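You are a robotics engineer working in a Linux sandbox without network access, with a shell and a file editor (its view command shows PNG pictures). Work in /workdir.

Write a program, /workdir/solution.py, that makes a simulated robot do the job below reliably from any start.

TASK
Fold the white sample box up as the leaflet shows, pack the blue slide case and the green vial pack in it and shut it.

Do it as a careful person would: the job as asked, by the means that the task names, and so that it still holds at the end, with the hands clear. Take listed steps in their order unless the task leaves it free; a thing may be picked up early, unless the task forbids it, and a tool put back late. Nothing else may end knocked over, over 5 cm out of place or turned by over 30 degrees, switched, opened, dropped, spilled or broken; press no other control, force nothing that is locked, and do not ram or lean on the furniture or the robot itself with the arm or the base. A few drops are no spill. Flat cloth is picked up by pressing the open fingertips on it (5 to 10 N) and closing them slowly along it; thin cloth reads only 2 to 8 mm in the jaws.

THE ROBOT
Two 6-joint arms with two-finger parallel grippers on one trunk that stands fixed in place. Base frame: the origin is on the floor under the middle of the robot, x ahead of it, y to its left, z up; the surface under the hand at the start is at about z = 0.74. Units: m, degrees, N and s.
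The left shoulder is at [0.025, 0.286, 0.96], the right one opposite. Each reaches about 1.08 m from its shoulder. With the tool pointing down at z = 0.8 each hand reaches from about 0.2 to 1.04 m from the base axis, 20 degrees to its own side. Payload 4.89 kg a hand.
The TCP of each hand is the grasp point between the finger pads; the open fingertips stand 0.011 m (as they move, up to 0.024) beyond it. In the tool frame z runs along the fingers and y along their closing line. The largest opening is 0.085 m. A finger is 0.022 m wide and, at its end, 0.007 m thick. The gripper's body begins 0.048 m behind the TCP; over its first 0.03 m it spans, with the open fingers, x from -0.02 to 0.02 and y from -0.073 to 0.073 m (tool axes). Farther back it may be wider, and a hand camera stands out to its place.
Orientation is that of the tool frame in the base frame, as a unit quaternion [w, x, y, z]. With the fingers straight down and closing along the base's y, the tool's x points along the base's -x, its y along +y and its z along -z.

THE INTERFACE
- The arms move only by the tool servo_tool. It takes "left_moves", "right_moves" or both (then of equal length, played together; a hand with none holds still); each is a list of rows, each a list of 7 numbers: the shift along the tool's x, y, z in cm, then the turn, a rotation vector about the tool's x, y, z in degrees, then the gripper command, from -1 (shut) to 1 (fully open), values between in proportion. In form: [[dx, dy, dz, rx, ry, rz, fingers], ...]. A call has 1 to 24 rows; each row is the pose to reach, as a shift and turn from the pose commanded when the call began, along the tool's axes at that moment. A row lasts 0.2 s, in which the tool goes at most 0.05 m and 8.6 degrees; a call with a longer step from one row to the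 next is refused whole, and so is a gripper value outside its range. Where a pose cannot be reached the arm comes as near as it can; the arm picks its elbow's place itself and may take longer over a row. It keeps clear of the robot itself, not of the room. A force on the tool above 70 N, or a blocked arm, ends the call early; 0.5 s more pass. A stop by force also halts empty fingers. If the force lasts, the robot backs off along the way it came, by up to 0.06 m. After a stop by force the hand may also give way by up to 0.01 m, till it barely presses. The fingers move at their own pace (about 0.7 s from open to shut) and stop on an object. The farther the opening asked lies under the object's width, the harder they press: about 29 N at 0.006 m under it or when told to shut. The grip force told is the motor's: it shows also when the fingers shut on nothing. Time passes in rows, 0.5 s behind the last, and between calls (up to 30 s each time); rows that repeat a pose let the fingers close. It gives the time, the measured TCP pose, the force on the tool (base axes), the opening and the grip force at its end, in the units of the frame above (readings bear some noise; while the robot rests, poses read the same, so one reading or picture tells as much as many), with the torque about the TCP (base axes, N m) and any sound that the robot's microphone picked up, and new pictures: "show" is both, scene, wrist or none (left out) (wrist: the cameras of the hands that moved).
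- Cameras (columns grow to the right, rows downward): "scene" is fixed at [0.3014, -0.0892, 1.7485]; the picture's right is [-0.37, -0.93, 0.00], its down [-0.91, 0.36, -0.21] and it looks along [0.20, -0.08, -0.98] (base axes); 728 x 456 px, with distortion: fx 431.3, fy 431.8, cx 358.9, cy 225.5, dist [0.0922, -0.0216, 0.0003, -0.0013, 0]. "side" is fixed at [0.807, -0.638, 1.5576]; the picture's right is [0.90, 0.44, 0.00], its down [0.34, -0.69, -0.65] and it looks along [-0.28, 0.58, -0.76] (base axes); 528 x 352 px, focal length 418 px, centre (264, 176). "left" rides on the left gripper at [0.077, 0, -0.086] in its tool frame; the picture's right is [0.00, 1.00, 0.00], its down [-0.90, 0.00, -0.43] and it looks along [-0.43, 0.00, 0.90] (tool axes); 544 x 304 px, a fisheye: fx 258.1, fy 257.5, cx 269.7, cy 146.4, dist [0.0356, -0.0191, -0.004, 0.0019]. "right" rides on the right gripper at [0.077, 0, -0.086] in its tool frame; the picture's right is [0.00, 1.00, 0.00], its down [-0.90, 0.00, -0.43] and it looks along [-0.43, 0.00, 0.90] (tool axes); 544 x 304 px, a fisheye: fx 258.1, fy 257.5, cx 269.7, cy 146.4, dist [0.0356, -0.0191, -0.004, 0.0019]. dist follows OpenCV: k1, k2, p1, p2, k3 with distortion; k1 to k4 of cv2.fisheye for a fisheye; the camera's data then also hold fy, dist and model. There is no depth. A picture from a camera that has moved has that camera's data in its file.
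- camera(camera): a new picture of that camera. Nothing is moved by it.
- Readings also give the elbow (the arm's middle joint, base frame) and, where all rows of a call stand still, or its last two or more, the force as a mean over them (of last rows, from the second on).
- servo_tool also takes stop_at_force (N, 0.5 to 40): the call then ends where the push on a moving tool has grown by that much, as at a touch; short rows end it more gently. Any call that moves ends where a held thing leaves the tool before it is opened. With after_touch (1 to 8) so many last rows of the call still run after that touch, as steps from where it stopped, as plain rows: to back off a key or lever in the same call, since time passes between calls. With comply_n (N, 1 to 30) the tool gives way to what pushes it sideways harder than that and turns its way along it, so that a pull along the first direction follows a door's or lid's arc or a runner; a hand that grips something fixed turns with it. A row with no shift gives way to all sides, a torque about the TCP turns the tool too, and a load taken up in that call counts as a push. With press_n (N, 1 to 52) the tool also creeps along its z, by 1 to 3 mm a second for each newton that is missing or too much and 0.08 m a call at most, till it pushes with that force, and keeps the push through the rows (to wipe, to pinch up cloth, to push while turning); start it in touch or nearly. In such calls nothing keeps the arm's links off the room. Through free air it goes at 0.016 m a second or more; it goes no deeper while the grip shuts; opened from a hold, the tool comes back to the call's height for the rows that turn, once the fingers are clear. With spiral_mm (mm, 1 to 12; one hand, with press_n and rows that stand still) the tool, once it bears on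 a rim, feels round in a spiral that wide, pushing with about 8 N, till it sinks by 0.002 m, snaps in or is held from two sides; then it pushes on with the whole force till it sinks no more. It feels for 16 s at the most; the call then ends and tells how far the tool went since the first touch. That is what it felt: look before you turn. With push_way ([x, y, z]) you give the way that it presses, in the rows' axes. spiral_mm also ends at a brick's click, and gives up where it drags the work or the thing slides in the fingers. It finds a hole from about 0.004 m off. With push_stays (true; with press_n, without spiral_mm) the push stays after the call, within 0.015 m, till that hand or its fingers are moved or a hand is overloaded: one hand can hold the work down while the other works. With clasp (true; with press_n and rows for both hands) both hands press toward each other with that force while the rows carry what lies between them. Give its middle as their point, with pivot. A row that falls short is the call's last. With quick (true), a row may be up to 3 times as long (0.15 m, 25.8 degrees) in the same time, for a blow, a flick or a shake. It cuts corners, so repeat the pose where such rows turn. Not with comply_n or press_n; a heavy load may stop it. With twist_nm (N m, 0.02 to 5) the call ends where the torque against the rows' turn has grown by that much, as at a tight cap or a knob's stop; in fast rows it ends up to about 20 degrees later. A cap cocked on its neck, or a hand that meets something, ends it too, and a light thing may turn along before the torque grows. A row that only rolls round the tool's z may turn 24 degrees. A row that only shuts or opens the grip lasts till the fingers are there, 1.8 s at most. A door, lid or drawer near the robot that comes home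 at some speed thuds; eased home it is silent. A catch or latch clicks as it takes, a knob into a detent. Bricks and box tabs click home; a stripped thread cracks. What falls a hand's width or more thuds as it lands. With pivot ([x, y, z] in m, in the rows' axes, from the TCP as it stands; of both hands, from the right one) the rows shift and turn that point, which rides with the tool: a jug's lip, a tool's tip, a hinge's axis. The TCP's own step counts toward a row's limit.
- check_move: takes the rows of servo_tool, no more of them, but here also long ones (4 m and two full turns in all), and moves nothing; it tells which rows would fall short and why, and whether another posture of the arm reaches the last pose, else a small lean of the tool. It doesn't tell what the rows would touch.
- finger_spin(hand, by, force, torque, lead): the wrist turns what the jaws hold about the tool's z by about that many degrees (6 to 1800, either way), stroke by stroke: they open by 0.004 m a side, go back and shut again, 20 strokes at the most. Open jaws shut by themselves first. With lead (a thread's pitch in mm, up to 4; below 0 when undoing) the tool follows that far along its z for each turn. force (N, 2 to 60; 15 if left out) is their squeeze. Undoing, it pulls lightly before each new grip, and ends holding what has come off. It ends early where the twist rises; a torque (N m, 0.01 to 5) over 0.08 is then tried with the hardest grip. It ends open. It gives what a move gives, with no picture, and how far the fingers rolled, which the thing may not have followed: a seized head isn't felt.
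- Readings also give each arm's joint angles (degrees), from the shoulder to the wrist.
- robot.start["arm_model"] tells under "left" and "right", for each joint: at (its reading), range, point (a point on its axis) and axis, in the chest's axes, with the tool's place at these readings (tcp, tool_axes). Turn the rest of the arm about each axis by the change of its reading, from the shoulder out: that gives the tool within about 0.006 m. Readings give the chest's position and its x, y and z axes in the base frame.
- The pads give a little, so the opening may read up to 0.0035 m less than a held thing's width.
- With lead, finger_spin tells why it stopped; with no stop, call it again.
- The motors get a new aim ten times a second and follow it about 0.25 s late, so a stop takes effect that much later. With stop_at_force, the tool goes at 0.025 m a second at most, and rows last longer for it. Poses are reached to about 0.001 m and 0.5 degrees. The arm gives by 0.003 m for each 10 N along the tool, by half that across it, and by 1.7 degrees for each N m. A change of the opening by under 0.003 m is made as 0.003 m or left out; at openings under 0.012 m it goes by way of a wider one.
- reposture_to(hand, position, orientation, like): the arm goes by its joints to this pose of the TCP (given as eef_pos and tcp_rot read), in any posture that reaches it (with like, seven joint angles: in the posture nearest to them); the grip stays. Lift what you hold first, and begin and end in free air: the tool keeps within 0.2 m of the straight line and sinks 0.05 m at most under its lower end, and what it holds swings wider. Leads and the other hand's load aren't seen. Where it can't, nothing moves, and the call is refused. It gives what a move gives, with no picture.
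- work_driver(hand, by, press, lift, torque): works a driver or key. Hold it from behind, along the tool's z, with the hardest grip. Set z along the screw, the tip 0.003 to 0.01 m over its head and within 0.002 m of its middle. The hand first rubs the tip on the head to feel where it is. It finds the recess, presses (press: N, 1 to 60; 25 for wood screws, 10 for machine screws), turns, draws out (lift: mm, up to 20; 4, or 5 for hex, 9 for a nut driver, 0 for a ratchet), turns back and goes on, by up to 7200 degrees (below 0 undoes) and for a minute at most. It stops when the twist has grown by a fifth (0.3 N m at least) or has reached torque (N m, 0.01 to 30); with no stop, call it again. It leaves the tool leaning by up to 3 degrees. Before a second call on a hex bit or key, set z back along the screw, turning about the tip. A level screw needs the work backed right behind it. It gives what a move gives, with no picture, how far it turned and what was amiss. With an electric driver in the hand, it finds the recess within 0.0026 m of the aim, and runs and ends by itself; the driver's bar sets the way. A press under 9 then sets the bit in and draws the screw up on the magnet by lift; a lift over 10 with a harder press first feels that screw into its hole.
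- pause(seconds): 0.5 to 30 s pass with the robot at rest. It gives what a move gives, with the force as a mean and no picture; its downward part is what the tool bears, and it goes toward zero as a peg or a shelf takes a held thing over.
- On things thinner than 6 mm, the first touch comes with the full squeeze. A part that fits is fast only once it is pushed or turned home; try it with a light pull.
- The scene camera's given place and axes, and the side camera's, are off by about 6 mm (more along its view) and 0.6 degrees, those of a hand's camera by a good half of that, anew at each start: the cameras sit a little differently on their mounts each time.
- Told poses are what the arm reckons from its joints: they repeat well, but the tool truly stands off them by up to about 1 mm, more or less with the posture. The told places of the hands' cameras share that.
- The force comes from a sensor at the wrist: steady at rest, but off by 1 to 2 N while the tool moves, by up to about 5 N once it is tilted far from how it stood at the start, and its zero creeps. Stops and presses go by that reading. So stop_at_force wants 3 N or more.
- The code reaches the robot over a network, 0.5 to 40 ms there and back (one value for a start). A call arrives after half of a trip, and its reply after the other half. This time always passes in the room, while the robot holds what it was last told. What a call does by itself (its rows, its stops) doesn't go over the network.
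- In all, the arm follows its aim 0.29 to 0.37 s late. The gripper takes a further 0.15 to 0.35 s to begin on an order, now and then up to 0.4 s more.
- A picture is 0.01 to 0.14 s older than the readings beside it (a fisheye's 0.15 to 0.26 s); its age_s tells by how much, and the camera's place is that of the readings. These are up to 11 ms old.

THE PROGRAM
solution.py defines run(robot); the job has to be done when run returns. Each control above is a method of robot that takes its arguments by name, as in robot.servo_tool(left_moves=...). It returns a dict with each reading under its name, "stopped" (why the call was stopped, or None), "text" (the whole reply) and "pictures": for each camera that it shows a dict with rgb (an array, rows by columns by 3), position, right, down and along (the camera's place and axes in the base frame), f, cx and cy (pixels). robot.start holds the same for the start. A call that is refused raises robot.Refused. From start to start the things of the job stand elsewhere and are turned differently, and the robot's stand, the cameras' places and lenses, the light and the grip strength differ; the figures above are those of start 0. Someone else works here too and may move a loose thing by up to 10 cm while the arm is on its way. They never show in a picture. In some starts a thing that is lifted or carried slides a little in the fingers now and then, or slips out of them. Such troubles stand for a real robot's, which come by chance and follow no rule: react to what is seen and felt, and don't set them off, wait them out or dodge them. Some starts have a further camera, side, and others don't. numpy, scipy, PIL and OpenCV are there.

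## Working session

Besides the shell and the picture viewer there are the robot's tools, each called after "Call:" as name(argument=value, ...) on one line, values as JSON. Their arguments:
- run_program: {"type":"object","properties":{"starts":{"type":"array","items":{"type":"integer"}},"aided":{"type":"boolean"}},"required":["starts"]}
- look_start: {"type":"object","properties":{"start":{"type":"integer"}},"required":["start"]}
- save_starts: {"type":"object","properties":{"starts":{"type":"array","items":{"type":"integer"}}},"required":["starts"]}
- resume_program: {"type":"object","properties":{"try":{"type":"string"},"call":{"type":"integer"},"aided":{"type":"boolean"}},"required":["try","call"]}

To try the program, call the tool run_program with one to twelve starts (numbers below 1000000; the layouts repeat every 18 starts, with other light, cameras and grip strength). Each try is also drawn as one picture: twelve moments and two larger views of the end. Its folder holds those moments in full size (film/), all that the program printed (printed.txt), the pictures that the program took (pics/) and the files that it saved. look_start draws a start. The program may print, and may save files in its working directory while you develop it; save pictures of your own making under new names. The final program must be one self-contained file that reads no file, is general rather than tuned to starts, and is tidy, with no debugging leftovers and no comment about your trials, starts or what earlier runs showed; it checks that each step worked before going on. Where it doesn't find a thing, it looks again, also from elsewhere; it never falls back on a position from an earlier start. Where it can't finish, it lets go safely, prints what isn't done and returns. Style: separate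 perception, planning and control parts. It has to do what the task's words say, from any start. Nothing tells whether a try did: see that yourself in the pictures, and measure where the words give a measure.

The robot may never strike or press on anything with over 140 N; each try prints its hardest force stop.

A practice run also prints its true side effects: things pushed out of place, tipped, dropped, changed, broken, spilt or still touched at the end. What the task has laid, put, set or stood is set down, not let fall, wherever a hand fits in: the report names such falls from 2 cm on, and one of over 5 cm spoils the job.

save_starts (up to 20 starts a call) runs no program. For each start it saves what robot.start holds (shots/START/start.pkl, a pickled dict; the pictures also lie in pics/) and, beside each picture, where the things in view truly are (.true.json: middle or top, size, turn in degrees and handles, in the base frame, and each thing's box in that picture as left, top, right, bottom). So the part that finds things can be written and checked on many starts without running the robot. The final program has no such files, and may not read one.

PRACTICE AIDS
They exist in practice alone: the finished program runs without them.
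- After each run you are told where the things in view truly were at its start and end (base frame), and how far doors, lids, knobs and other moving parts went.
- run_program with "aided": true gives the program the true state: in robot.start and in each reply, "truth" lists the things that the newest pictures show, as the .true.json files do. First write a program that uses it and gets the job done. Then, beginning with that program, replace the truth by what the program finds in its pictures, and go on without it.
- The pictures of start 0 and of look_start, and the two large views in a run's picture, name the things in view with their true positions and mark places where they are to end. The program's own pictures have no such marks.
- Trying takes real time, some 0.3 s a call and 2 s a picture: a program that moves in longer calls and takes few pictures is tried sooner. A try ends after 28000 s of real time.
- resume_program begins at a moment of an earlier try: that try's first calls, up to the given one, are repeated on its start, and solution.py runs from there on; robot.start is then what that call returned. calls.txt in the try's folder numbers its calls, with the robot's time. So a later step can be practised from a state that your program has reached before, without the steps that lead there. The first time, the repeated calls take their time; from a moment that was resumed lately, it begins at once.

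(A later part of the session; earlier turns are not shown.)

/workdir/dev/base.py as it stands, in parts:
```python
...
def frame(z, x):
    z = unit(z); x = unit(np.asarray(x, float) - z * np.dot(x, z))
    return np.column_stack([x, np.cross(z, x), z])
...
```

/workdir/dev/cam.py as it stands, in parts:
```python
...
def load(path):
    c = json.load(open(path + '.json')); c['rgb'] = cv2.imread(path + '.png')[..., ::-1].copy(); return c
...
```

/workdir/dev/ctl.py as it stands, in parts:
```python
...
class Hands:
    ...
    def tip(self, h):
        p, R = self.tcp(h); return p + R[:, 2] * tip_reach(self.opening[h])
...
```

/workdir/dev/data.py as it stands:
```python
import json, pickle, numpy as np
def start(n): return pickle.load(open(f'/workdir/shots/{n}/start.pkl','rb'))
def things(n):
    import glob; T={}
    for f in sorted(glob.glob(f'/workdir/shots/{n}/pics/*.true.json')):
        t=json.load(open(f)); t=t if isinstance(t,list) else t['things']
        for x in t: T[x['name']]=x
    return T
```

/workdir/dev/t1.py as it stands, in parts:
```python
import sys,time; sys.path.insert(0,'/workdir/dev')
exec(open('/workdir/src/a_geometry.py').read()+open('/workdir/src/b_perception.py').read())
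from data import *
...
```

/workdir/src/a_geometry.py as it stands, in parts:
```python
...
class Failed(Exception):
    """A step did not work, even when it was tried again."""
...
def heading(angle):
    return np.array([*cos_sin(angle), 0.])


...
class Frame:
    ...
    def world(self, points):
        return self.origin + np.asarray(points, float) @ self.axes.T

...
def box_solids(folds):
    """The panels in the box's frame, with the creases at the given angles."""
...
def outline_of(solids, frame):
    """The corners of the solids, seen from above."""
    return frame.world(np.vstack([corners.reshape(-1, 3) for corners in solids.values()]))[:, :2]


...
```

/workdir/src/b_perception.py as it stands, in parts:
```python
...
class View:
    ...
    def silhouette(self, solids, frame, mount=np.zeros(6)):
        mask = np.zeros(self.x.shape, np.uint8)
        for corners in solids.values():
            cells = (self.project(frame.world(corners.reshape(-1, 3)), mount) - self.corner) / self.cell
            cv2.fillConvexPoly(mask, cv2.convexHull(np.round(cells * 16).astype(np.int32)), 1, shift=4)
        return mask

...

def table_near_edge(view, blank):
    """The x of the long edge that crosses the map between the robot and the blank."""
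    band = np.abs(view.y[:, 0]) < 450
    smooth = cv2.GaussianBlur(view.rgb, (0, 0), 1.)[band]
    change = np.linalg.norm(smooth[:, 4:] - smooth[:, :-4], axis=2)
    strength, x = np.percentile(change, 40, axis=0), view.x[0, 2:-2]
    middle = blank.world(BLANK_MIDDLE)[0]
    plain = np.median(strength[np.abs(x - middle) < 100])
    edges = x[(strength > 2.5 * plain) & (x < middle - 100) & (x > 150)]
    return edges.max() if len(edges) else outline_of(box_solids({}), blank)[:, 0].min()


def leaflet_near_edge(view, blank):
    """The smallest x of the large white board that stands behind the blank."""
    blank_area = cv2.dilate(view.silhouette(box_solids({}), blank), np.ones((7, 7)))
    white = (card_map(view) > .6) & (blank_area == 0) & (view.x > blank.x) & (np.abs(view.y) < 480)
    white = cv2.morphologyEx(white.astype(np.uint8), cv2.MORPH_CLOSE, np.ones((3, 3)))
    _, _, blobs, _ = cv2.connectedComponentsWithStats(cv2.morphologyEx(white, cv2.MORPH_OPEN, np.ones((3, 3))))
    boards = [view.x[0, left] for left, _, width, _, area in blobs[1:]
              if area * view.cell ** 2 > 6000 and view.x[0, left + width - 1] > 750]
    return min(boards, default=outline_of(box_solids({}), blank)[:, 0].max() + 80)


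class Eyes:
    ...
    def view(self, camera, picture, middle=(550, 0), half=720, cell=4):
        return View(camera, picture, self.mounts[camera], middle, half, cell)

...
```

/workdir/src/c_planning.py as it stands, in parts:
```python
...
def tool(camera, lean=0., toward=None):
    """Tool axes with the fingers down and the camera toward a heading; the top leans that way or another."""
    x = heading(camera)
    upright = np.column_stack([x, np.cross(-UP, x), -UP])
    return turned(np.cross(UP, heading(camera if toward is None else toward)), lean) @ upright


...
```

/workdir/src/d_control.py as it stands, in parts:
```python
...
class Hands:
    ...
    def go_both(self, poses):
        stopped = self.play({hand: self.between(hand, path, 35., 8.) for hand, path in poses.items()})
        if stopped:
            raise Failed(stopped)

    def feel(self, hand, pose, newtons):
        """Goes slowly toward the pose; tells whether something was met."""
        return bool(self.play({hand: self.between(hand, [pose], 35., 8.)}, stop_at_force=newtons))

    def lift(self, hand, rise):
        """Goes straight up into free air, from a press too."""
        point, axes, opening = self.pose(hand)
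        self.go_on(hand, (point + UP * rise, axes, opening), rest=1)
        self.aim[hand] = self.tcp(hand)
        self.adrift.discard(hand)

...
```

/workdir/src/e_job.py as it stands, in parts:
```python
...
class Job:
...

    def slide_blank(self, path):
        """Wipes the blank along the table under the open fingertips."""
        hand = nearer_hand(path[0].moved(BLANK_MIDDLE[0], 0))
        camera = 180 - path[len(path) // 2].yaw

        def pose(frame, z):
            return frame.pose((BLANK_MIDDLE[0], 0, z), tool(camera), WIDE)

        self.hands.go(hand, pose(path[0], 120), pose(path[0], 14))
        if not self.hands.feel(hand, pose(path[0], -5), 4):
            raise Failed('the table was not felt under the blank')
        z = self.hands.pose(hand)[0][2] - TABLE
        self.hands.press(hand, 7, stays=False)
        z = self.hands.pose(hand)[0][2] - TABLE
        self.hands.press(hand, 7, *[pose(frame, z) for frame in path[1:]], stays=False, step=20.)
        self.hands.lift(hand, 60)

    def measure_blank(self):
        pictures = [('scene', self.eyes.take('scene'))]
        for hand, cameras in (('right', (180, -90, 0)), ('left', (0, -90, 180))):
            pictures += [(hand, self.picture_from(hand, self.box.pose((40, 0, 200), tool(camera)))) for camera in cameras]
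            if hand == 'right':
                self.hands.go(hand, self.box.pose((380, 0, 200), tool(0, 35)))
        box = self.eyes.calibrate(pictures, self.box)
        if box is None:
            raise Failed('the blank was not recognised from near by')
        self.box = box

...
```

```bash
        error = crease.place_of(hands.tip(hand))[0] - length
        crease.point, r = crease.point + crease.out * error, r - error
        for last, angle in zip((0, *angles), angles):
            hands.go(hand, crease.behind((last + angle) / 2, r, -floor), crease.behind(angle, r, -floor))
            force = crease.along(hands.force(hand), angle)
            if force < 2:
                break
            r -= np.clip((push - force) * .3, -2, 2.5)

    def fold_panel(self, hand, crease, over, seconds):
        """Folds a flat panel past its angle and holds it there, since the card springs back."""
        hands, length = self.hands, crease.length
        self.pry(hand, crease, (3, 10, 19, 29, 40))
        hands.go(hand, crease.behind(36, length + 2), crease.at(length + 6, .6 * length), crease.at(length + 6, 2.5))
        up = [crease.behind(angle, length - 2, np.interp(angle, [14, 35], [.19 * length, 9])) for angle in range(14, 90, 8)]
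        down = [crease.behind(angle, length - 11) for angle in np.linspace(90, over, (over - 90) // 8 + 2)]
        hands.go(hand, *up, *down, rest=1)
        hands.wait(seconds)
        hands.go(hand, *down[::-1], crease.at(.7 * length, length - 11), crease.at(.7 * length, 75))

    def fold_ear(self, hand, end, side, over):
        hands = self.hands
        hands.go(hand, ear_pose(self.box, end, side, 0, 75, 14), ear_pose(self.box, end, side, 0, gap=14))
        arc = [ear_pose(self.box, end, side, angle) for angle in np.linspace(0, over, 16)]
        hands.go(hand, *arc)
        hands.wait(4)
        hands.go(hand, *arc[:5:-1], ear_pose(self.box, end, side, 60, 75))

    def fold_sides(self):
        self.hands.go('left', self.box.pose((-90, 0, 180), tool(-90)))
        self.hold('right', 25, 0, 35, 38)
        for side, sign in SIDES.items():
            self.look('left', (-70, 0, 170), -90)
            self.fold_panel('left', Crease(self.box, (-10, sign * 81.4), sign * 90, 48.6, -90), 138, 5)
            self.folds[f'{side} side'] = 80

    def fold_front_ears(self):
        self.look('left', (-70, 0, 170), -90)
        for side, sign in SIDES.items():
            self.fold_ear('left', -1, sign, 160)
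            self.folds[f'{side} front ear'] = 90

    def raise_front_wall(self):
        hands = self.hands
        self.look('left', (-90, 0, 170), -90)
        hands.go('left', self.box.pose((-190, 0, 110), tool(180)))
        crease = Crease(self.box, (-122, 0), 180, 51, 180)
        self.pry('left', crease, (3, 10, 19, 28, 37, 46))
        hands.wait(2)
        hands.go('left', crease.behind(42, 53), crease.at(59, 30), crease.at(63, 12, 30))
        crease = Crease(self.box, (-71.8, 0), 180, 101.2, 180)
        hands.go('left', *[crease.behind(angle, np.interp(angle, [10, 30, 60, 90], [97, 93, 88, 85]),
                                         np.interp(angle, [10, 30, 90], [6, 8, 0]), np.interp(angle, [30, 90], [30, 10]))
                           for angle in (10, 20, 30, 42, 54, 66, 78, 90)], step=8.)
        hands.wait(2)
        hands.go('left', crease.at(30, 80), crease.at(95, 75), crease.at(110, 130))
        self.folds.update({'front wall': 45, 'wall top': 10, 'inner wall': 10})

    def lock_front_wall(self):
        hands, axes = self.hands, tool(0, 30)
        hands.lift('right', 80)
        self.look('left', (-60, 0, 190), -90)
        box = self.box
        hands.go('right', box.pose((20, -88, 75), axes, 50), box.pose((20, -88, 16), axes, 50))
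        hands.go_on('right', *[box.pose((20, v, 16), axes, opening) for v, opening in ((-85, 30), (-81.4, 12), (-81.4, 0))], step=1.5, rest=1)
        hands.press('right', 15)
        approach = [((-215, 120), (-182, 155)), ((-215, 50), (-182, 85)), ((-205, 22), (-172, 57)), ((-153, 27), (-120, 62)),
                    ((-115, 42), (-82, 77)), ((-88, 46), (-55, 82))]
        roll = [((-77, 42), (-43, 77)), ((-76, 30), (-39, 66)), ((-75, 22), (-38, 56)), ((-75, 19), (-40, 47)),
                ((-74.5, 20), (-45, 38)), ((-74, 22), (-52, 32)), ((-73.5, 24), (-57, 28))]
        hands.go_on('left', *[straddle(box, *tips, -30) for tips in approach])
        hands.go_on('left', *[straddle(box, *tips, -30) for tips in roll], step=4., turn=3.)
        hands.go_on('left', box.pose((-68.5, -30, 24), tool(-90)), rest=4)
        if not 6 < hands.width('left') < 12:
            raise Failed('the inner wall did not roll in')
        hands.grip('right', 30)
        hands.lift('right', 75)
        self.seat_tabs()
        self.folds.update({**both('side', 90), 'front wall': 90, 'wall top': 78, 'inner wall': 100})

    def seat_tabs(self):
        hands, box, axes = self.hands, self.box, tool(0, 20, 45)
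        hands.go('right', box.pose((-20, 60, 90), axes), box.pose((-70, 60, 75), axes), box.pose((-70, 60, 62), axes))
        hands.tare('right')
        clicks = 0
        for z in range(53, 28, -3):
            hands.go('right', box.pose((-70, 60, z), axes), rest=1)
            clicks += hands.heard('click')
            if clicks >= 2 or hands.force('right')[2] > 55:
                break
        hands.lift('right', 50)
        hands.go('right', box.pose((60, 60, 120), tool(-90)), box.pose((150, 0, 170), tool(-90)))
        hands.grip('left', 30)
        hands.lift('left', 70)
        if clicks < 2:
            raise Failed('the tabs did not click')

    def fold_back_ears(self):
        self.hold('left', -25, 180, 35, 25)
        self.look('right', (130, 0, 170), -90)
        for side, sign in SIDES.items():
            self.fold_ear('right', 1, sign, 166)
            self.folds[f'{side} back ear'] = 94

    def crease_lid(self):
        hands = self.hands
        hands.go('right', self.box.pose((250, 0, 170), tool(-90)))
        hands.lift('left', 80)
        self.hold('left', 145, 180, 25, 38)
        for side, sign in SIDES.items():
            self.look('right', (240, 0, 150), -90)
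            self.fold_panel('right', Crease(self.box, (208, sign * 77.1), sign * 90, 40, -90), 156, 5)
            self.folds[f'{side} wing'] = 88
        self.look('right', (240, 0, 150), -90)
        hands.go('right', self.box.pose((300, 0, 90), tool(0)))
        self.fold_panel('right', Crease(self.box, (252.6, 0), 0, 40, 0), 92, 2)
        self.folds['flap'] = 50

    def raise_lid(self):
        hands = self.hands
        hands.lift('left', 80)
        self.hold('left', -25, 180, 35, 25)
        self.look('right', (200, 0, 170), 0)
        crease = Crease(self.box, (71.6, 0), 0, 181, 0)
        hands.go('right', crease.at(225, 70, 35), crease.at(215, 17, 35), crease.at(196, 17, 35))
        arc = [crease.at(*behind_lid(wall, lid, 19, 55), 35) for wall, lid in ((8, 7), (16, 10), (24, 12), (34, 12), (46, 12))]
        hands.go('right', *arc, step=10.)
        hands.wait(3)
        hands.go('right', *[crease.at(*behind_lid(wall, 10, 19, 50), 35) for wall in (36, 26, 16)],
                 crease.at(225, 70, 40), crease.at(215, 22, 45), crease.at(150, 22, 45))
        arc = [crease.at(*behind_lid(wall, 10, radius) - (0, drop), 45) for wall, radius, drop in ((25, 95, 8), (45, 75, 0), (70, 55, 0), (91, 45, 0))]
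        hands.go('right', *arc, step=10.)
        hands.wait(4)
        hands.go('right', crease.at(30, 90, 45), crease.at(100, 70, 45), crease.at(200, 70, 45), crease.at(260, 120, 20))
        hands.lift('left', 90)
        self.folds['back wall'] = 43

    # Packing and shutting

    def pack(self):
        self.look('left', (-20, 0, 190), -90)
        for item in ITEMS:
            self.step_aside()
            frame = self.eyes.find_item(item, 'scene', self.eyes.take('scene'))
            target = self.box.moved(1.5, item.packed_v, 0, CARD)
            self.move_item(item, frame, target, 70, self.box.yaw + 180)

    def shut_lid(self):
        hands = self.hands
        self.step_aside()
        self.look('left', (-20, 0, 190), -90)
        box = self.box
        front = Crease(box, (-73.3, 0), 180, 0, 180)
        hands.go('left', front.at(20, 110, 45, WIDE), front.at(12, 46, 45, WIDE), front.at(0, 46, 45, WIDE))
        hands.go('right', box.pose((330, 0, 200), tool(-90)), straddle(box, (320, 70), (283, 120)))
        hands.go_on('right', *[straddle(box, *tips) for tips in (((215, 45), (178, 95)), ((185, 40), (150, 90)), ((150, 48), (115, 98)))], step=15.)
        for slope, lower in ((90, (105, 53)), (70, (85, 48)), (55, (76, 42)), (44, (74.5, 37)), (34, (74.5, 33)), (24, (74.5, 30))):
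            hands.go_on('right', straddle(box, lower, on_lid(slope)), step=8., turn=5.)
        hands.go('left', front.at(22, 50, 30), front.at(28, 72))
        hands.go('left', *[front.at(r, z) for r, z in ((15, 72), (9, 63), (3, 56), (-5, 56), (-13.5, 56))], step=4.)
        for slope in (17, 10):
            hands.go_on('right', straddle(box, (74.5, 25), on_lid(slope)), step=2., turn=2.)
        hands.go('left', front.at(10, 58), front.at(10, 100), front.at(-45, 100), front.at(-45, 75))
        hands.feel('left', front.at(-45, 50.5), 12)
        hands.wait(3)
        hands.go_on('right', straddle(box, (95, 35), (30, 85)), straddle(box, (150, 80), (85, 130)))
        hands.lift('left', 60)
        self.step_aside()


def run(robot):
    job = Job(robot)
    steps = job.steps()
    for index, (name, step) in enumerate(steps):
        try:
            step()
        except (Failed, robot.Refused) as trouble:
            print(f'Stopped: {trouble}. Not done:', '; '.join(name for name, _ in steps[index:]))
            return
    print('The box is folded, packed and shut.')
EOF
cat > ../dev/overlay.py <<'EOF'


# ================= development overlay =================
import pickle, os
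SHORT = {'left side': 'Ls', 'right side': 'Rs', 'left front ear': 'Lfe', 'right front ear': 'Rfe', 'left back ear': 'Lbe', 'right back ear': 'Rbe', 'front wall': 'fw', 'wall top': 'wt', 'inner wall': 'iw', 'back wall': 'bw', 'lid': 'lid', 'left lid wing': 'Lw', 'right lid wing': 'Rw', 'lid flap': 'flap'}
def truth(r):
    return {t['name'].replace('white sample box', '').strip() or 'box': t for t in r.get('truth', [])}
def true_frame(T):
    b = T['box']; c = np.array(b['centre']) * 1000
    ax = {'left side': (-0.0, 81.4), 'right side': (0, -81.4), 'back wall': (71.7, 0), 'front wall': (-71.7, 0)}
    P = [(np.zeros(2), c[:2])] + [(np.array(v), np.array(T[k]['pivot'][:2]) * 1000) for k, v in ax.items() if k in T]
    if 'lid' in T and abs(T.get('back wall', {'now': 0})['now']) < 2 and abs(T['lid']['now']) < 2: P.append((np.array([186.2, 0]), np.array(T['lid']['centre'][:2]) * 1000))
    a = np.array([p[0] for p in P]); w = np.array([p[1] for p in P]); am, wm = a.mean(0), w.mean(0); a = a - am; w = w - wm
    yaw = np.degrees(np.arctan2(np.sum(a[:, 0] * w[:, 1] - a[:, 1] * w[:, 0]), np.sum(a * w))) if len(P) > 2 else b['yaw'] + 90
    o = wm - turned(UP, yaw)[:2, :2] @ am
    return Frame(o[0], o[1], yaw)
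LOG = []; DEV = {'T': {}, 'n': 0, 'angles': {}, 'calls': 0}
def note(job, tag, hand=None):
    r = job.hands.reading; T = truth(r); s = f"{r['time']:.0f}s c{DEV['calls']} {tag}"
    if hand and job.box: s += f" tip {np.round(job.box.local(job.hands.tip(hand)), 1).tolist()} F {np.round(job.hands.force(hand) @ job.box.axes, 1).tolist()}"
    ch = {v: round(T[k]['now']) for k, v in SHORT.items() if k in T and abs(T[k]['now'] - DEV['angles'].get(v, 0)) > 1.5}
    DEV['angles'].update(ch); s += ' ' + ' '.join(f'{k}={v}' for k, v in ch.items())
    if 'box' in T and job.box:
        t = true_frame(T); s += f" box{np.round(job.box.local(t.origin))[:2].astype(int).tolist()},{wrapped(t.yaw - job.box.yaw):.0f}" + (f" tilt{T['box']['tilt']}" if T['box']['tilt'] else '')
    print(s)
class Spy:
    def __init__(self, robot): self.r = robot; self.start = robot.start; self.Refused = robot.Refused
    def __getattr__(self, name):
        def call(**kw):
            DEV['calls'] += 1
            out = getattr(self.r, name)(**kw)
            if 'truth' in out: DEV['T'] = truth(out)
            if name == 'camera': LOG.append({'camera': kw['camera'], 'picture': out['pictures'][kw['camera']], 'truth': out.get('truth'), 'folds': dict(DEV['job'].folds), 'box': vars(DEV['job'].box) if DEV['job'].box else None, 'call': DEV['calls'], 'step': DEV.get('step')})
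            if name == 'servo_tool':
                F = max(np.linalg.norm(out[h + '_contact_force']) for h in SIDES)
                with open('trace.txt', 'a') as f:
                    job = DEV['job']; fr = job.box or Frame(0, 0, 0)
                    hs = [h for h in SIDES if h + '_moves' in kw]
                    f.write(f"c{DEV['calls']} {out['time']:.0f}s " + ' '.join(f"{h[0]} {np.round(fr.local(np.array(out[h + '_eef_pos']) * 1000 + Rotation.from_quat(np.roll(out[h + '_tcp_rot'], -1)).as_matrix()[:, 2] * finger_reach(job.hands.opening[h])), 1).tolist()} F{np.round(np.array(out[h + '_contact_force']) @ fr.axes, 1).tolist()} w{out[h + '_width'] * 1000:.0f}" for h in hs)
                            + ' ' + ' '.join(f"{v}={DEV['T'][k]['now']:.0f}" for k, v in SHORT.items() if k in DEV['T'] and abs(DEV['T'][k]['now']) > 1.5) + (' STOP ' + out['stopped'][:60] if out['stopped'] else '') + (' HEARD' + out['text'].partition('heard')[2][:25].split('\n')[0] if 'heard' in out['text'] else '') + '\n')
            return out
        return call
def wrap(name):
    inner = getattr(Job, name)
    def outer(self, *a, **k):
        out = inner(self, *a, **k); note(self, name); return out
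    setattr(Job, name, outer)
for _n in WRAP: wrap(_n)
if USE_TRUTH:
    def _fb(self, camera, picture, guess, folds, inner=Eyes.find_box):
        t = true_frame(DEV['T'])
        try: f = inner(self, camera, picture, guess, folds)
        except Exception as e: f = None; print('  fit error', e)
        print('  fit', None if f is None else (np.round(t.local(f.origin)[:2], 1).tolist(), round(wrapped(f.yaw - t.yaw), 1)), end=' ')
        return t
    Eyes.find_box = _fb
    def _cal(self, pictures, blank, inner=Eyes.calibrate):
        f = inner(self, pictures, blank); t = true_frame(DEV['T'])
        print('  calib', None if f is None else (np.round(t.local(f.origin)[:2], 1).tolist(), round(wrapped(f.yaw - t.yaw), 1)), {k: np.round(v, 1).tolist() for k, v in self.mounts.items()})
        return t
    Eyes.calibrate = _cal
def run(robot):
    job = DEV['job'] = Job(Spy(robot)); steps = job.steps()
    if RESUME: RESUME(job)
    try:
        for index, (name, step) in list(enumerate(steps))[FIRST:LAST]:
            DEV['step'] = index
            try: step()
            except (Failed, robot.Refused) as trouble:
                note(job, f'FAILED in {name}: {str(trouble)[:200]}'); return
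            note(job, f'== {index} {name}')
    finally:
        if SAVE: pickle.dump({'log': LOG, 'mounts': job.eyes.mounts}, open('log.pkl', 'wb'))
EOF
cat > ../mk.sh <<'EOF'
#!/bin/sh
# mk.sh "python settings" : development build;  mk.sh final : final build
cd /workdir; cat src/a_*.py src/b_*.py src/c_*.py src/d_*.py src/e_*.py > solution.py
if [ "$1" != final ]; then
printf '\nUSE_TRUTH=False; RESUME=None; FIRST=0; LAST=None; SAVE=True; WRAP=[]\n%s\n' "$1" >> solution.py; cat dev/overlay.py >> solution.py; fi
python3 -m py_compile solution.py
EOF
cat > ../dev/t2.py <<'EOF'
import sys,time,glob; sys.path.insert(0,'/workdir/dev')
exec(''.join(open(f).read() for f in sorted(glob.glob('/workdir/src/[a-e]_*.py'))))
from data import *
tiles=[]
for n in range(int(sys.argv[1]),int(sys.argv[2])):
    c=start(n)['pictures']['scene']; e=Eyes(None); e.take=lambda cam:c; t0=time.time()
    s=e.survey(); place=work_place(s); areas=needed_areas(s,place); v=e.view('scene',c); im=v.rgb.astype(np.uint8)[...,::-1].copy()
    px=lambda P:np.round((np.asarray(P).reshape(-1,2)-v.corner)/v.cell).astype(np.int32)
    for a in areas[::6]+areas[-4:]: cv2.polylines(im,[px(a)],True,(0,255,255))
    for x in (s.near,s.far): cv2.polylines(im,[px([(x,-600),(x,600)])],False,(0,0,255))
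    o=''
    for it,f in s.items.items():
        if f and clearance(it,f,areas)<8:
            p=parking_place(it,s,areas); cv2.polylines(im,[cv2.convexHull(px(outline_of(it.solids,p)))],True,(255,0,255)); o+=f' {it.colour}->{p.x:.0f},{p.y:.0f} c{clearance(it,p,areas):.0f}'
    print(n,f'near {s.near:.0f} far {s.far:.0f} place {place.x:.0f}',o,f'{time.time()-t0:.1f}s')
    im=np.ascontiguousarray(im.transpose(1,0,2)[::-1,::-1][50:290,15:345]); cv2.putText(im,str(n),(4,18),0,0.6,(0,0,255),2); tiles.append(im)
tiles+=[tiles[0]*0]*(-len(tiles)%4)
cv2.imwrite('/workdir/dev/m0.png',np.vstack([np.hstack(tiles[i:i+4]) for i in range(0,len(tiles),4)]))
EOF
python3 ../dev/t2.py 18 36
```

```text
18 near 294 far 802 place 540  blue->479,290 c31 green->404,-380 c38 4.0s
19 near 294 far 826 place 540  green->419,-395 c39 2.6s
20 near 298 far 802 place 540  blue->453,305 c43 green->393,-365 c32 3.2s
21 near 438 far 822 place 598  blue->518,305 c36 2.0s
22 near 378 far 902 place 543  1.4s
23 near 294 far 854 place 540  blue->374,260 c30 green->674,-425 c41 4.2s
24 near 290 far 766 place 536  blue->460,305 c31 green->370,-320 c38 3.0s
25 near 350 far 794 place 540  green->430,-425 c9 2.7s
26 near 386 far 850 place 551  blue->706,245 c33 green->691,-350 c34 3.0s
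27 near 334 far 806 place 540  blue->654,305 c35 green->414,-440 c30 2.4s
28 near 278 far 786 place 540  blue->555,320 c36 green->390,-335 c31 3.4s
29 near 310 far 818 place 540  blue->495,320 c41 green->390,-365 c37 4.0s
30 near 298 far 790 place 540  1.7s
31 near 386 far 846 place 551  green->676,-380 c32 2.7s
32 near 234 far 770 place 540  blue->420,305 c32 green->375,-350 c31 3.1s
33 near 290 far 838 place 540  green->370,-320 c40 2.4s
34 near 334 far 662 place 466  green->564,-440 c23 2.1s
35 near 346 far 822 place 540  blue->531,305 c33 green->666,-365 c33 4.1s
```

View /workdir/dev/m0.png

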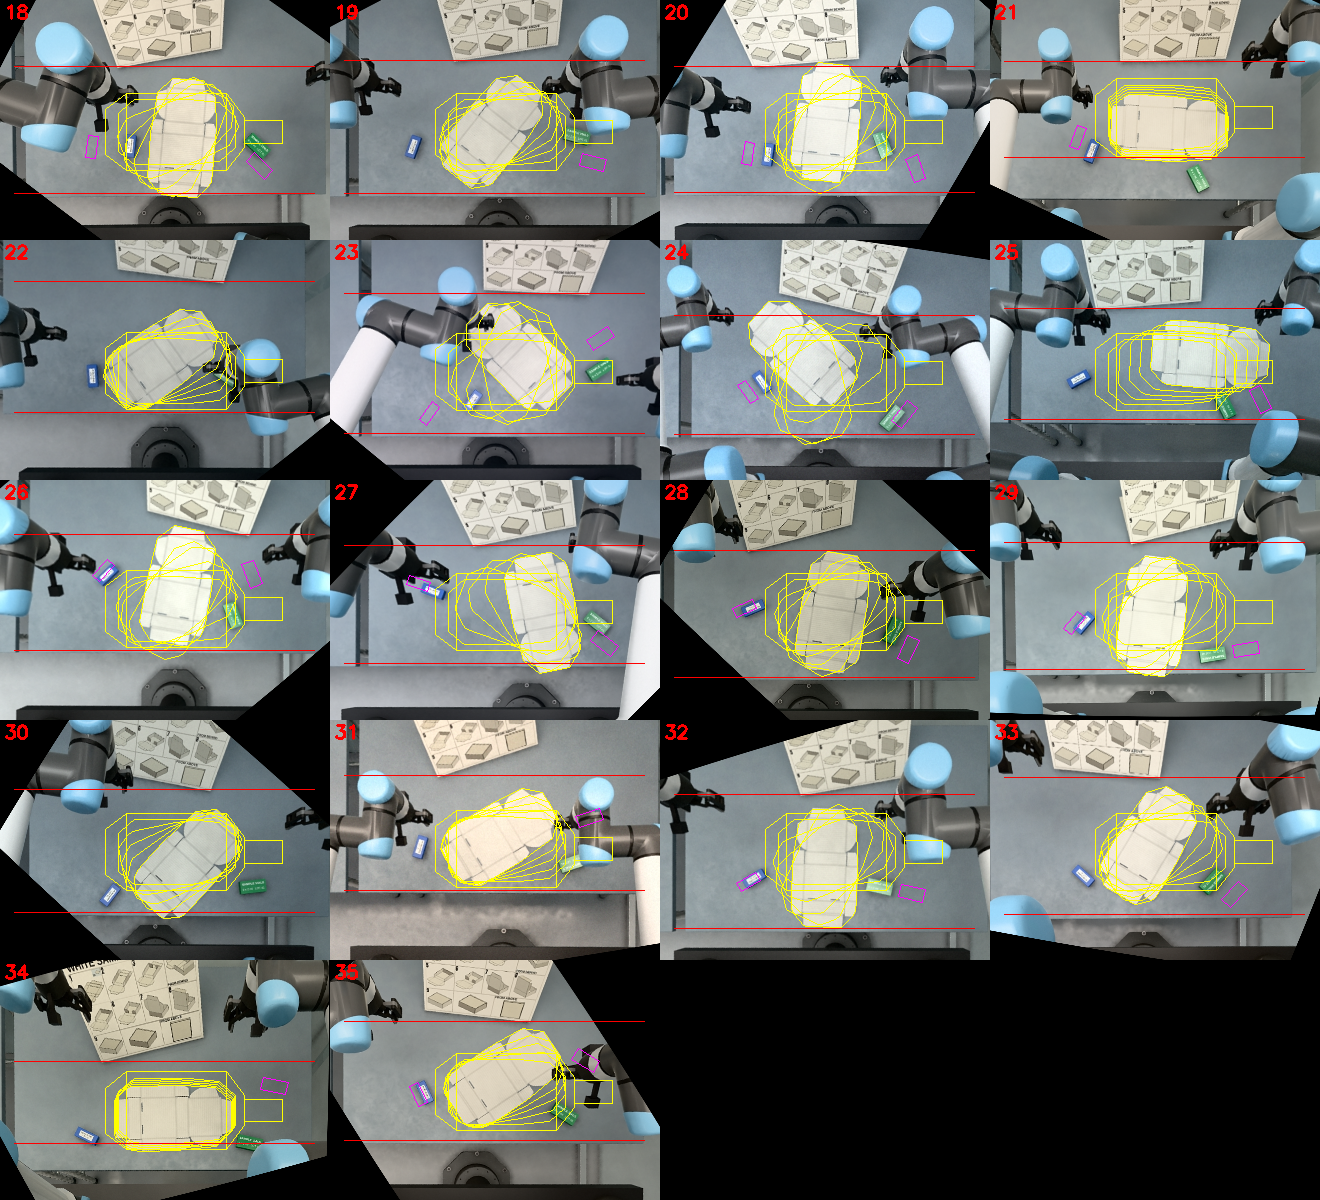

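```bash
cd /workdir/src && python3 - <<'EOF'
s=open('b_perception.py').read()
a=s.index("def table_near_edge"); b=s.index("def leaflet_near_edge")
s=s[:a]+'''def blank_area(view, blank):
    return cv2.dilate(view.silhouette(box_solids({}), blank), np.ones((9, 9))) > 0


def table_near_edge(view, blank):
    """The x of the long edge that crosses the map between the robot and the blank."""
    smooth = cv2.GaussianBlur(view.rgb, (0, 0), 1.)
    change = np.linalg.norm(np.roll(smooth, 2, 1) - np.roll(smooth, -2, 1), axis=2)
    change[blank_area(view, blank) | (np.abs(view.y) > 450)] = np.nan
    strength, x = np.nanpercentile(change, 35, axis=0), view.x[0]
    middle = blank.world(BLANK_MIDDLE)[0]
    plain = np.median(strength[np.abs(x - middle) < 100])
    edges = x[(strength > 2.5 * plain) & (x < middle - 100) & (x > 150)]
    return edges.max() if len(edges) else outline_of(box_solids({}), blank)[:, 0].min()


'''+s[b:]
s=s.replace("    blank_area = cv2.dilate(view.silhouette(box_solids({}), blank), np.ones((7, 7)))\n","").replace("(blank_area == 0)","~blank_area(view, blank)")
open('b_perception.py','w').write(s)
EOF
python3 ../dev/t2.py 0 36 | awk '{printf "%s:%s/%s/%s  ", $1,$3,$5,$7} NR%18==0{print ""}'; cd ..; ./mk.sh "USE_TRUTH=True; WRAP=['slide_blank','move_item','fold_panel','fold_ear','seat_tabs']"
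```

```text
0:290/798/540  1:290/822/540  2:290/794/540  3:302/842/540  4:402/926/567  5:290/838/540  6:282/762/532  7:338/798/540  8:394/870/559  9:346/822/540  10:290/806/540  11:294/806/540  12:386/782/551  13:390/850/555  14:230/754/524  15:294/842/540  16:326/658/460  17:326/802/540  
18:294/802/540  19:294/826/540  20:298/802/540  21:286/822/540  22:378/902/543  23:294/854/540  24:290/766/536  25:350/794/540  26:386/850/551  27:334/806/540  28:278/786/540  29:310/818/540  30:298/790/540  31:386/846/551  32:234/770/540  33:290/838/540  34:334/662/466  35:346/822/540  
```

Call:
run_program(starts=[0], aided=true)

```text
start 0: the program ran to its end; ended at 173 s after 71 calls; force stops 0; side effects: none; picture: runs/030_start0/film.png
truly, at the start (base frame, m): white sample box middle [0.448, -0.075, 0.741], turned -95.0 degrees; blue slide case middle [0.475, 0.128, 0.749], turned 173.0 degrees; white sample box inside top [0.45, -0.075, 0.743], turned -95.0 degrees; green vial pack middle [0.47, -0.372, 0.749], turned -134.0 degrees; white sample box right back ear middle [0.533, -0.189, 0.741], turned to 0.0 degrees (shut 90.0, open 0.0); white sample box right side middle [0.438, -0.18, 0.741], turned to -0.0 degrees (shut 90.0, open 0.0); white sample box right lid wing middle [0.628, -0.187, 0.741], turned to 0.0 degrees (shut 90.0, open 0.0); white sample box left back ear middle [0.553, 0.021, 0.741], turned to 0.0 degrees (shut 90.0, open 0.0); white sample box left lid wing middle [0.646, 0.002, 0.741], turned to 0.0 degrees (shut 90.0, open 0.0); white sample box left side middle [0.458, 0.031, 0.741], turned to -0.0 degrees (shut 90.0, open 0.0); white sample box right front ear middle [0.341, -0.171, 0.741], turned to -0.0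 degrees (shut 90.0, open 0.0); white sample box lid middle [0.634, -0.092, 0.741], turned to -0.0 degrees (shut 90.0, open 0.0); white sample box back wall middle [0.544, -0.084, 0.741], turned to -0.0 degrees (shut 90.0, open 0.0); box leaflet middle [0.916, -0.014, 0.873], turned -80.0 degrees; white sample box lid flap middle [0.719, -0.1, 0.741], turned to 0.0 degrees (shut 90.0, open 0.0); white sample box left front ear middle [0.361, 0.04, 0.741], turned to -0.0 degrees (shut 90.0, open 0.0)
truly, at the end (base frame, m): white sample box middle [0.458, -0.026, 0.742], turned -113.0 degrees; blue slide case middle [0.469, 0.29, 0.749], turned 173.0 degrees; white sample box inside top [0.459, -0.026, 0.743], turned -113.0 degrees; green vial pack middle [0.399, -0.381, 0.749], turned -134.0 degrees; white sample box back wall middle [0.546, -0.063, 0.742], turned to -0.0 degrees (shut 90.0, open 0.0); white sample box left back ear middle [0.587, 0.034, 0.742], turned to 0.1 degrees (shut 90.0, open 0.0); white sample box lid middle [0.629, -0.099, 0.742], turned to -0.0 degrees (shut 90.0, open 0.0); white sample box right back ear middle [0.504, -0.16, 0.742], turned to 0.1 degrees (shut 90.0, open 0.0); white sample box left side middle [0.499, 0.071, 0.742], turned to 0.1 degrees (shut 90.0, open 0.0); white sample box left lid wing middle [0.669, -0.013, 0.742], turned to 0.0 degrees (shut 90.0, open 0.0); white sample box right side middle [0.416, -0.123, 0.742], turned to 0.1 degrees (shut 90.0, open 0.0); white sample box right lid wing middle [0.594, -0.188, 0.742], turned to 0.0 degrees (shut 90.0, open 0.0); white sample box front wall middle [0.37, 0.012, 0.742], turned to 0.0 degrees (shut 90.0, open 0.0); white sample box lid flap middle [0.708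, -0.133, 0.741], turned to -0.0 degrees (shut 90.0, open 0.0); white sample box left front ear middle [0.41, 0.11, 0.742], turned to -0.0 degrees (shut 90.0, open 0.0); white sample box wall top middle [0.344, 0.023, 0.742], turned to -0.0 degrees (shut 90.0, open 0.0)
truly, parts that move: white sample box right back ear turns from 90 (shut) to 0 (open) degrees: 0 at the start, 0 to 0.1 on the way, 0.1 at the end; white sample box right side turns from 90 (shut) to 0 (open) degrees: -0 at the start, -0 to 0.1 on the way, 0.1 at the end; white sample box right lid wing turns from 90 (shut) to 0 (open) degrees: 0 at the start, 0 to 0 on the way, 0 at the end; white sample box left back ear turns from 90 (shut) to 0 (open) degrees: 0 at the start, 0 to 0.1 on the way, 0.1 at the end; white sample box left lid wing turns from 90 (shut) to 0 (open) degrees: 0 at the start, 0 to 0 on the way, 0 at the end; white sample box left side turns from 90 (shut) to 0 (open) degrees: -0 at the start, -0 to 0.1 on the way, 0.1 at the end; white sample box right front ear turns from 90 (shut) to 0 (open) degrees: -0 at the start, -0 to -0 on the way, 0 at the end; white sample box lid turns from 90 (shut) to 0 (open) degrees: -0 at the start, -0 to -0 on the way, -0 at the end
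22s c12 move_item 
37s c22 move_item 
55s c29 slide_blank 
74s c36 slide_blank 
94s c43 slide_blank 
113s c50 slide_blank 
133s c57 slide_blank 
153s c64 slide_blank 
173s c71 slide_blank 
173s c71 FAILED in make room for the blank: the blank could not be brought to a place with room around it
```

```bash
cd /workdir && ls runs/030_start0; sed -n 1,60p runs/030_start0/trace.txt | cut -c1-170; python3 - <<'EOF'
import pickle
L=pickle.load(open('runs/030_start0/log.pkl','rb'))['log']
for e in L:
    T={t['name']:t for t in e['truth']}
    if 'white sample box' in T: print(e['call'],e['camera'],T['white sample box']['centre'],T['white sample box']['yaw']+90)
EOF
```

```text
calls.txt
film
film.png
log.pkl
pics
printed.txt
solution.py
trace.txt
c1 4s l [399.4, 519.2, 249.2] F[0.3, -0.6, -0.2] w0 r [399.8, -519.6, 249.5] F[-0.2, 0.1, 0.3] w0 
c3 10s l [475.6, 122.4, 79.7] F[0.3, 0.0, 0.7] w65 
c5 11s l [480.7, 130.1, 27.3] F[0.7, -0.5, 0.4] w65 
c6 12s l [480.6, 130.6, 10.8] F[0.3, 0.0, 0.3] w65 
c7 15s l [481.4, 130.3, 5.1] F[0.4, 0.1, 0.2] w39 
c8 16s l [475.0, 289.3, 40.0] F[-0.2, -1.1, -0.6] w39 
c9 17s l [474.8, 289.6, 13.0] F[-0.3, -0.1, -1.1] w39 
c10 18s l [475.1, 289.4, 5.2] F[0.0, -0.3, 0.3] w39  STOP stopped in row 1 (left hand): the force on the tool changed 
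c11 20s l [475.0, 289.4, 6.8] F[-0.3, -0.1, 0.1] w45 
c12 22s l [474.7, 289.5, 86.6] F[0.1, -0.1, -0.3] w45 
c13 26s r [470.0, -375.6, 80.9] F[-0.2, 0.0, 0.4] w76 
c15 27s r [473.3, -371.9, 28.6] F[-0.6, 0.0, 0.2] w76 
c16 28s r [473.1, -371.9, 11.4] F[0.0, -0.1, 0.1] w76 
c17 30s r [473.1, -371.7, 3.7] F[0.0, -0.1, 0.6] w49 
c18 31s r [399.9, -379.4, 38.0] F[-0.2, 0.1, -0.3] w49 
c19 32s r [400.3, -379.2, 11.4] F[-0.2, 0.2, 0.0] w49 
c20 34s r [400.8, -379.2, 3.7] F[0.2, 0.3, 0.6] w49  STOP stopped in row 1 (right hand): the force on the tool changed
c21 35s r [400.8, -379.2, 6.2] F[-0.1, 0.3, 0.1] w56 
c22 37s r [400.3, -379.0, 86.2] F[-0.3, 0.3, -0.3] w56 
c23 40s l [399.6, 520.4, 249.5] F[-0.1, -0.4, 0.1] w0 r [400.1, -521.0, 249.2] F[-0.1, 0.3, -0.3] w0 
c25 45s r [505.2, -84.9, 15.2] F[-0.7, 0.0, 0.4] w85 
c26 47s r [505.3, -85.1, 3.5] F[-0.2, 0.0, 1.0] w85  STOP stopped in row 1 (right hand): the force on the tool changed
c27 48s r [505.3, -85.2, 3.1] F[-2.1, -1.2, 8.1] w86 
c28 54s r [540.2, -48.8, 3.4] F[-0.4, -2.5, 6.0] w86 
c29 55s r [539.7, -48.4, 60.6] F[-0.4, 0.2, -0.1] w85 
c30 59s l [399.9, 520.1, 249.4] F[-0.3, -1.0, -0.3] w0 r [398.9, -519.1, 252.1] F[-0.4, 0.3, -0.3] w0 
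c32 65s r [505.3, -69.6, 12.8] F[-0.4, -0.1, -0.1] w85 
c33 66s r [505.6, -70.1, 3.6] F[0.1, 0.4, 1.0] w85  STOP stopped in row 1 (right hand): the force on the tool changed
c34 68s r [505.7, -70.1, 3.3] F[-1.6, -0.2, 5.7] w86 
c35 73s r [539.8, -47.3, 3.3] F[-1.1, -0.8, 7.4] w86 
c36 74s r [540.0, -47.8, 60.9] F[-0.5, -0.1, 0.1] w85 
c37 79s l [400.1, 520.0, 249.3] F[0.3, -0.7, -0.7] w0 r [399.8, -520.3, 248.3] F[-0.1, -0.1, 0.0] w0 
c39 84s r [506.9, -61.4, 13.3] F[-0.3, 0.0, 0.7] w85 
c40 86s r [507.2, -61.4, 3.8] F[0.0, 0.0, 0.9] w85  STOP stopped in row 1 (right hand): the force on the tool changed
c41 87s r [507.1, -61.4, 3.6] F[-1.9, -1.1, 7.7] w86 
c42 93s r [539.4, -48.8, 3.4] F[-1.0, -1.6, 6.6] w86 
c43 94s r [540.1, -48.2, 61.3] F[-0.1, 0.3, 0.0] w85 
c44 98s l [399.9, 520.1, 249.4] F[0.4, -0.3, -0.3] w0 r [400.9, -520.8, 249.1] F[-0.2, 0.0, -0.1] w0 
c46 104s r [506.9, -60.1, 13.4] F[-0.5, 0.1, 0.5] w85 
c47 105s r [506.9, -60.4, 3.6] F[0.3, -0.1, 0.9] w85  STOP stopped in row 1 (right hand): the force on the tool changed
c48 107s r [506.8, -60.4, 3.2] F[-1.8, -1.3, 7.7] w86 
c49 112s r [539.9, -48.3, 3.4] F[-1.2, -0.7, 6.4] w86 
c50 113s r [539.8, -48.4, 61.2] F[-0.8, -0.1, 0.1] w85 
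c51 118s l [400.0, 520.1, 249.4] F[0.3, -1.2, -0.2] w0 r [397.9, -519.3, 249.2] F[-0.7, 0.4, 0.4] w0 
c53 124s r [507.7, -59.5, 13.9] F[-0.5, 0.6, 0.4] w85 
c54 125s r [507.7, -58.9, 4.1] F[-0.3, -0.2, 1.1] w85  STOP stopped in row 1 (right hand): the force on the tool changed
c55 126s r [507.7, -58.9, 3.7] F[-2.5, -1.3, 8.0] w86 
c56 132s r [540.3, -49.1, 3.5] F[-2.0, -1.3, 6.7] w86 
c57 133s r [539.6, -49.2, 61.0] F[-0.3, 0.4, 0.1] w85 
c58 138s l [399.8, 520.0, 249.4] F[-0.1, -0.1, -0.5] w0 r [399.8, -520.2, 248.6] F[-0.4, 0.1, 0.3] w0 
c60 143s r [508.0, -56.0, 13.4] F[-0.8, 0.3, 0.5] w85 
c61 145s r [508.8, -56.3, 3.5] F[0.0, 0.4, 1.2] w85  STOP stopped in row 1 (right hand): the force on the tool changed
c62 146s r [508.7, -56.3, 3.3] F[-1.5, -0.8, 6.1] w85 
c63 152s r [540.0, -48.1, 3.1] F[-1.6, -0.9, 6.0] w86 
c64 153s r [539.5, -48.9, 60.7] F[-0.4, 0.2, -0.2] w85 
c65 157s l [399.8, 520.1, 249.4] F[0.2, -0.2, -0.4] w0 r [398.8, -518.0, 251.5] F[-0.3, 0.4, 0.3] w0 
c67 163s r [509.9, -56.5, 12.6] F[-0.2, 0.2, 0.8] w85 
c68 164s r [509.9, -56.7, 3.8] F[0.0, 0.4, 1.3] w85  STOP stopped in row 1 (right hand): the force on the tool changed
c69 166s r [509.8, -56.7, 3.6] F[-1.5, -0.8, 6.1] w85 
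c70 171s r [540.6, -47.5, 3.0] F[-1.5, 0.1, 5.7] w86 
2 scene [0.448, -0.075, 0.741] -5.0
4 left [0.448, -0.075, 0.741] -5.0
14 right [0.448, -0.075, 0.741] -5.0
24 scene [0.448, -0.075, 0.741] -5.0
31 scene [0.45, -0.052, 0.741] -12.0
38 scene [0.452, -0.041, 0.742] -16.0
45 scene [0.453, -0.039, 0.741] -17.0
52 scene [0.453, -0.036, 0.741] -18.0
59 scene [0.455, -0.032, 0.742] -20.0
66 scene [0.457, -0.029, 0.741] -22.0
```

```bash
cd /workdir/src && python3 - <<'EOF'
s=open('e_job.py').read()
a=s.index("    def slide_blank"); b=s.index("    def measure_blank")
s=s[:a]+'''    def slide_blank(self, path):
        """Slides the blank along the table under both hands' fingertips, as far as the arms stay uncrossed."""
        hands = self.hands
        path = [frame for frame in path if abs(frame.yaw - path[0].yaw) <= 100]
        across = heading(90 - (path[0].yaw + path[-1].yaw) / 2)

        def pose(hand, frame, z):
            return frame.world(np.array([20, 0, z]) + SIDES[hand] * 95 * across), tool(180, 20, 90 * SIDES[hand]), 0.

        hands.go_both({hand: [pose(hand, path[0], 130), pose(hand, path[0], 15)] for hand in SIDES})
        for hand in SIDES:
            if not hands.feel(hand, pose(hand, path[0], -4), 3):
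                raise Failed('the table was not felt under the blank')
        depth = {hand: hands.tip(hand)[2] - TABLE - 3 for hand in SIDES}
        hands.go_both({hand: [pose(hand, frame, depth[hand]) for frame in path[:1] + path] for hand in SIDES})
        for hand in SIDES:
            hands.lift(hand, 60)

'''+s[b:]
open('e_job.py','w').write(s)
EOF
cd ..; ./mk.sh "USE_TRUTH=True; WRAP=['slide_blank','move_item','fold_panel','fold_ear','seat_tabs']"
```

```text
(no output)
```

Call:
resume_program(try="030_start0", call=23, aided=true)

```text
start 0: the program ran to its end; ended at 334 s after 147 calls; force stops 0; side effects: sp box front is still touched; sp box inner is still touched; sp box right side is still touched; picture: runs/031_start0/film.png
truly, at the start (base frame, m): white sample box middle [0.448, -0.075, 0.741], turned -95.0 degrees; blue slide case middle [0.475, 0.128, 0.749], turned 173.0 degrees; white sample box inside top [0.45, -0.075, 0.743], turned -95.0 degrees; green vial pack middle [0.47, -0.372, 0.749], turned -134.0 degrees; white sample box right back ear middle [0.533, -0.189, 0.741], turned to 0.0 degrees (shut 90.0, open 0.0); white sample box right side middle [0.438, -0.18, 0.741], turned to -0.0 degrees (shut 90.0, open 0.0); white sample box right lid wing middle [0.628, -0.187, 0.741], turned to 0.0 degrees (shut 90.0, open 0.0); white sample box left back ear middle [0.553, 0.021, 0.741], turned to 0.0 degrees (shut 90.0, open 0.0); white sample box left lid wing middle [0.646, 0.002, 0.741], turned to 0.0 degrees (shut 90.0, open 0.0); white sample box left side middle [0.458, 0.031, 0.741], turned to -0.0 degrees (shut 90.0, open 0.0); white sample box right front ear middle [0.341, -0.171, 0.741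], turned to -0.0 degrees (shut 90.0, open 0.0); white sample box lid middle [0.634, -0.092, 0.741], turned to -0.0 degrees (shut 90.0, open 0.0); white sample box back wall middle [0.544, -0.084, 0.741], turned to -0.0 degrees (shut 90.0, open 0.0); box leaflet middle [0.916, -0.014, 0.873], turned -80.0 degrees; white sample box lid flap middle [0.719, -0.1, 0.741], turned to 0.0 degrees (shut 90.0, open 0.0); white sample box left front ear middle [0.361, 0.04, 0.741], turned to -0.0 degrees (shut 90.0, open 0.0)
truly, at the end (base frame, m): white sample box middle [0.536, 0.016, 0.741], turned -176.0 degrees; blue slide case middle [0.469, 0.29, 0.749], turned 173.0 degrees; white sample box inside top [0.536, 0.014, 0.743], turned -176.0 degrees; green vial pack middle [0.399, -0.381, 0.749], turned -134.0 degrees; white sample box wall top middle [0.531, 0.085, 0.792], turned to 40.2 degrees (shut 90.0, open 0.0); white sample box right front ear middle [0.479, 0.08, 0.766], turned to 89.6 degrees (shut 90.0, open 0.0); white sample box right side middle [0.455, 0.01, 0.766], turned to 89.8 degrees (shut 90.0, open 0.0); white sample box inner wall middle [0.532, 0.075, 0.772], turned to 120.4 degrees (shut 90.0, open 0.0); white sample box front wall middle [0.531, 0.087, 0.766], turned to 89.8 degrees (shut 90.0, open 0.0); white sample box right back ear middle [0.462, -0.085, 0.765], turned to -0.4 degrees (shut 90.0, open 0.0); white sample box left front ear middle [0.585, 0.088, 0.767], turned to 89.6 degrees (shut 90.0, open 0.0); white sample box back wall middle [0.543, -0.08, 0.741], turned to 0.1 degrees (shut 90.0, open 0.0); white sample box left side middle [0.619, 0.022, 0.766], turned to 86.4 degrees (shut 90.0, open 0.0); white sample box right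 lid wing middle [0.456, -0.18, 0.742], turned to 0.1 degrees (shut 90.0, open 0.0); white sample box left back ear middle [0.627, -0.073, 0.765], turned to -1.1 degrees (shut 90.0, open 0.0); white sample box lid middle [0.55, -0.17, 0.742], turned to -0.1 degrees (shut 90.0, open 0.0)
truly, parts that move: white sample box right back ear turns from 90 (shut) to 0 (open) degrees: 0 at the start, -0.4 to 0.2 on the way, -0.4 at the end; white sample box right side turns from 90 (shut) to 0 (open) degrees: -0 at the start, -0 to 134.3 on the way, 89.8 at the end; white sample box right lid wing turns from 90 (shut) to 0 (open) degrees: 0 at the start, 0 to 0.1 on the way, 0.1 at the end; white sample box left back ear turns from 90 (shut) to 0 (open) degrees: 0 at the start, -2.6 to 0.7 on the way, -1.1 at the end; white sample box left lid wing turns from 90 (shut) to 0 (open) degrees: 0 at the start, 0 to 0.1 on the way, 0.1 at the end; white sample box left side turns from 90 (shut) to 0 (open) degrees: -0 at the start, -0.1 to 135.7 on the way, 86.4 at the end; white sample box right front ear turns from 90 (shut) to 0 (open) degrees: -0 at the start, -0.4 to 152.4 on the way, 89.6 at the end; white sample box lid turns from 90 (shut) to 0 (open) degrees: -0 at the start, -0.2 to 0.1 on the way, -0.1 at the end
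59s c9 slide_blank 
80s c18 slide_blank 
101s c27 slide_blank 
123s c36 slide_blank 
144s c45 slide_blank 
148s c47 == 0 make room for the blank  box[-5, 0],-0
  calib ([-0.5, 0.6], np.float64(-0.2)) {'scene': [13.3, 1.5, -3.6, 0.0, -1.0, -0.0], 'left': [-2.9, -4.7, 4.0, -0.1, 0.1, 0.0], 'right': [-1.3, -0.6, 3.4, -0.0, 0.6, 0.2]}
174s c61 == 1 measure the blank  box[0, 0],0
  fit ([-0.8, 0.1], np.float64(-0.1)) 213s c80 fold_panel Ls=79 box[0, 0],0
  fit ([-0.8, -0.2], np.float64(-0.1)) 242s c96 fold_panel Rs=78 box[0, 3],-0
242s c96 == 2 fold the sides up  box[0, 3],-0
  fit ([-0.6, -1.2], np.float64(0.2)) 257s c102 fold_ear Ls=76 Lfe=88 box[0, 0],-0
271s c106 fold_ear Rs=75 Rfe=88 box[0, 0],-0
271s c106 == 3 fold the front ears in  box[0, 0],-0
  fit ([-0.9, 0.2], np.float64(0.1)) 302s c125 == 4 raise the front wall fw=40 wt=7 iw=11 box[1, 0],0
  fit ([-5.7, 0.7], np.float64(-0.0)) 334s c147 FAILED in roll the inner wall in and click its tabs home: the inner wall did not roll in Ls=86 Rs=90 Lfe=90 Rfe=90 fw=90 wt=40 iw=120 box[-2, 1],0
```

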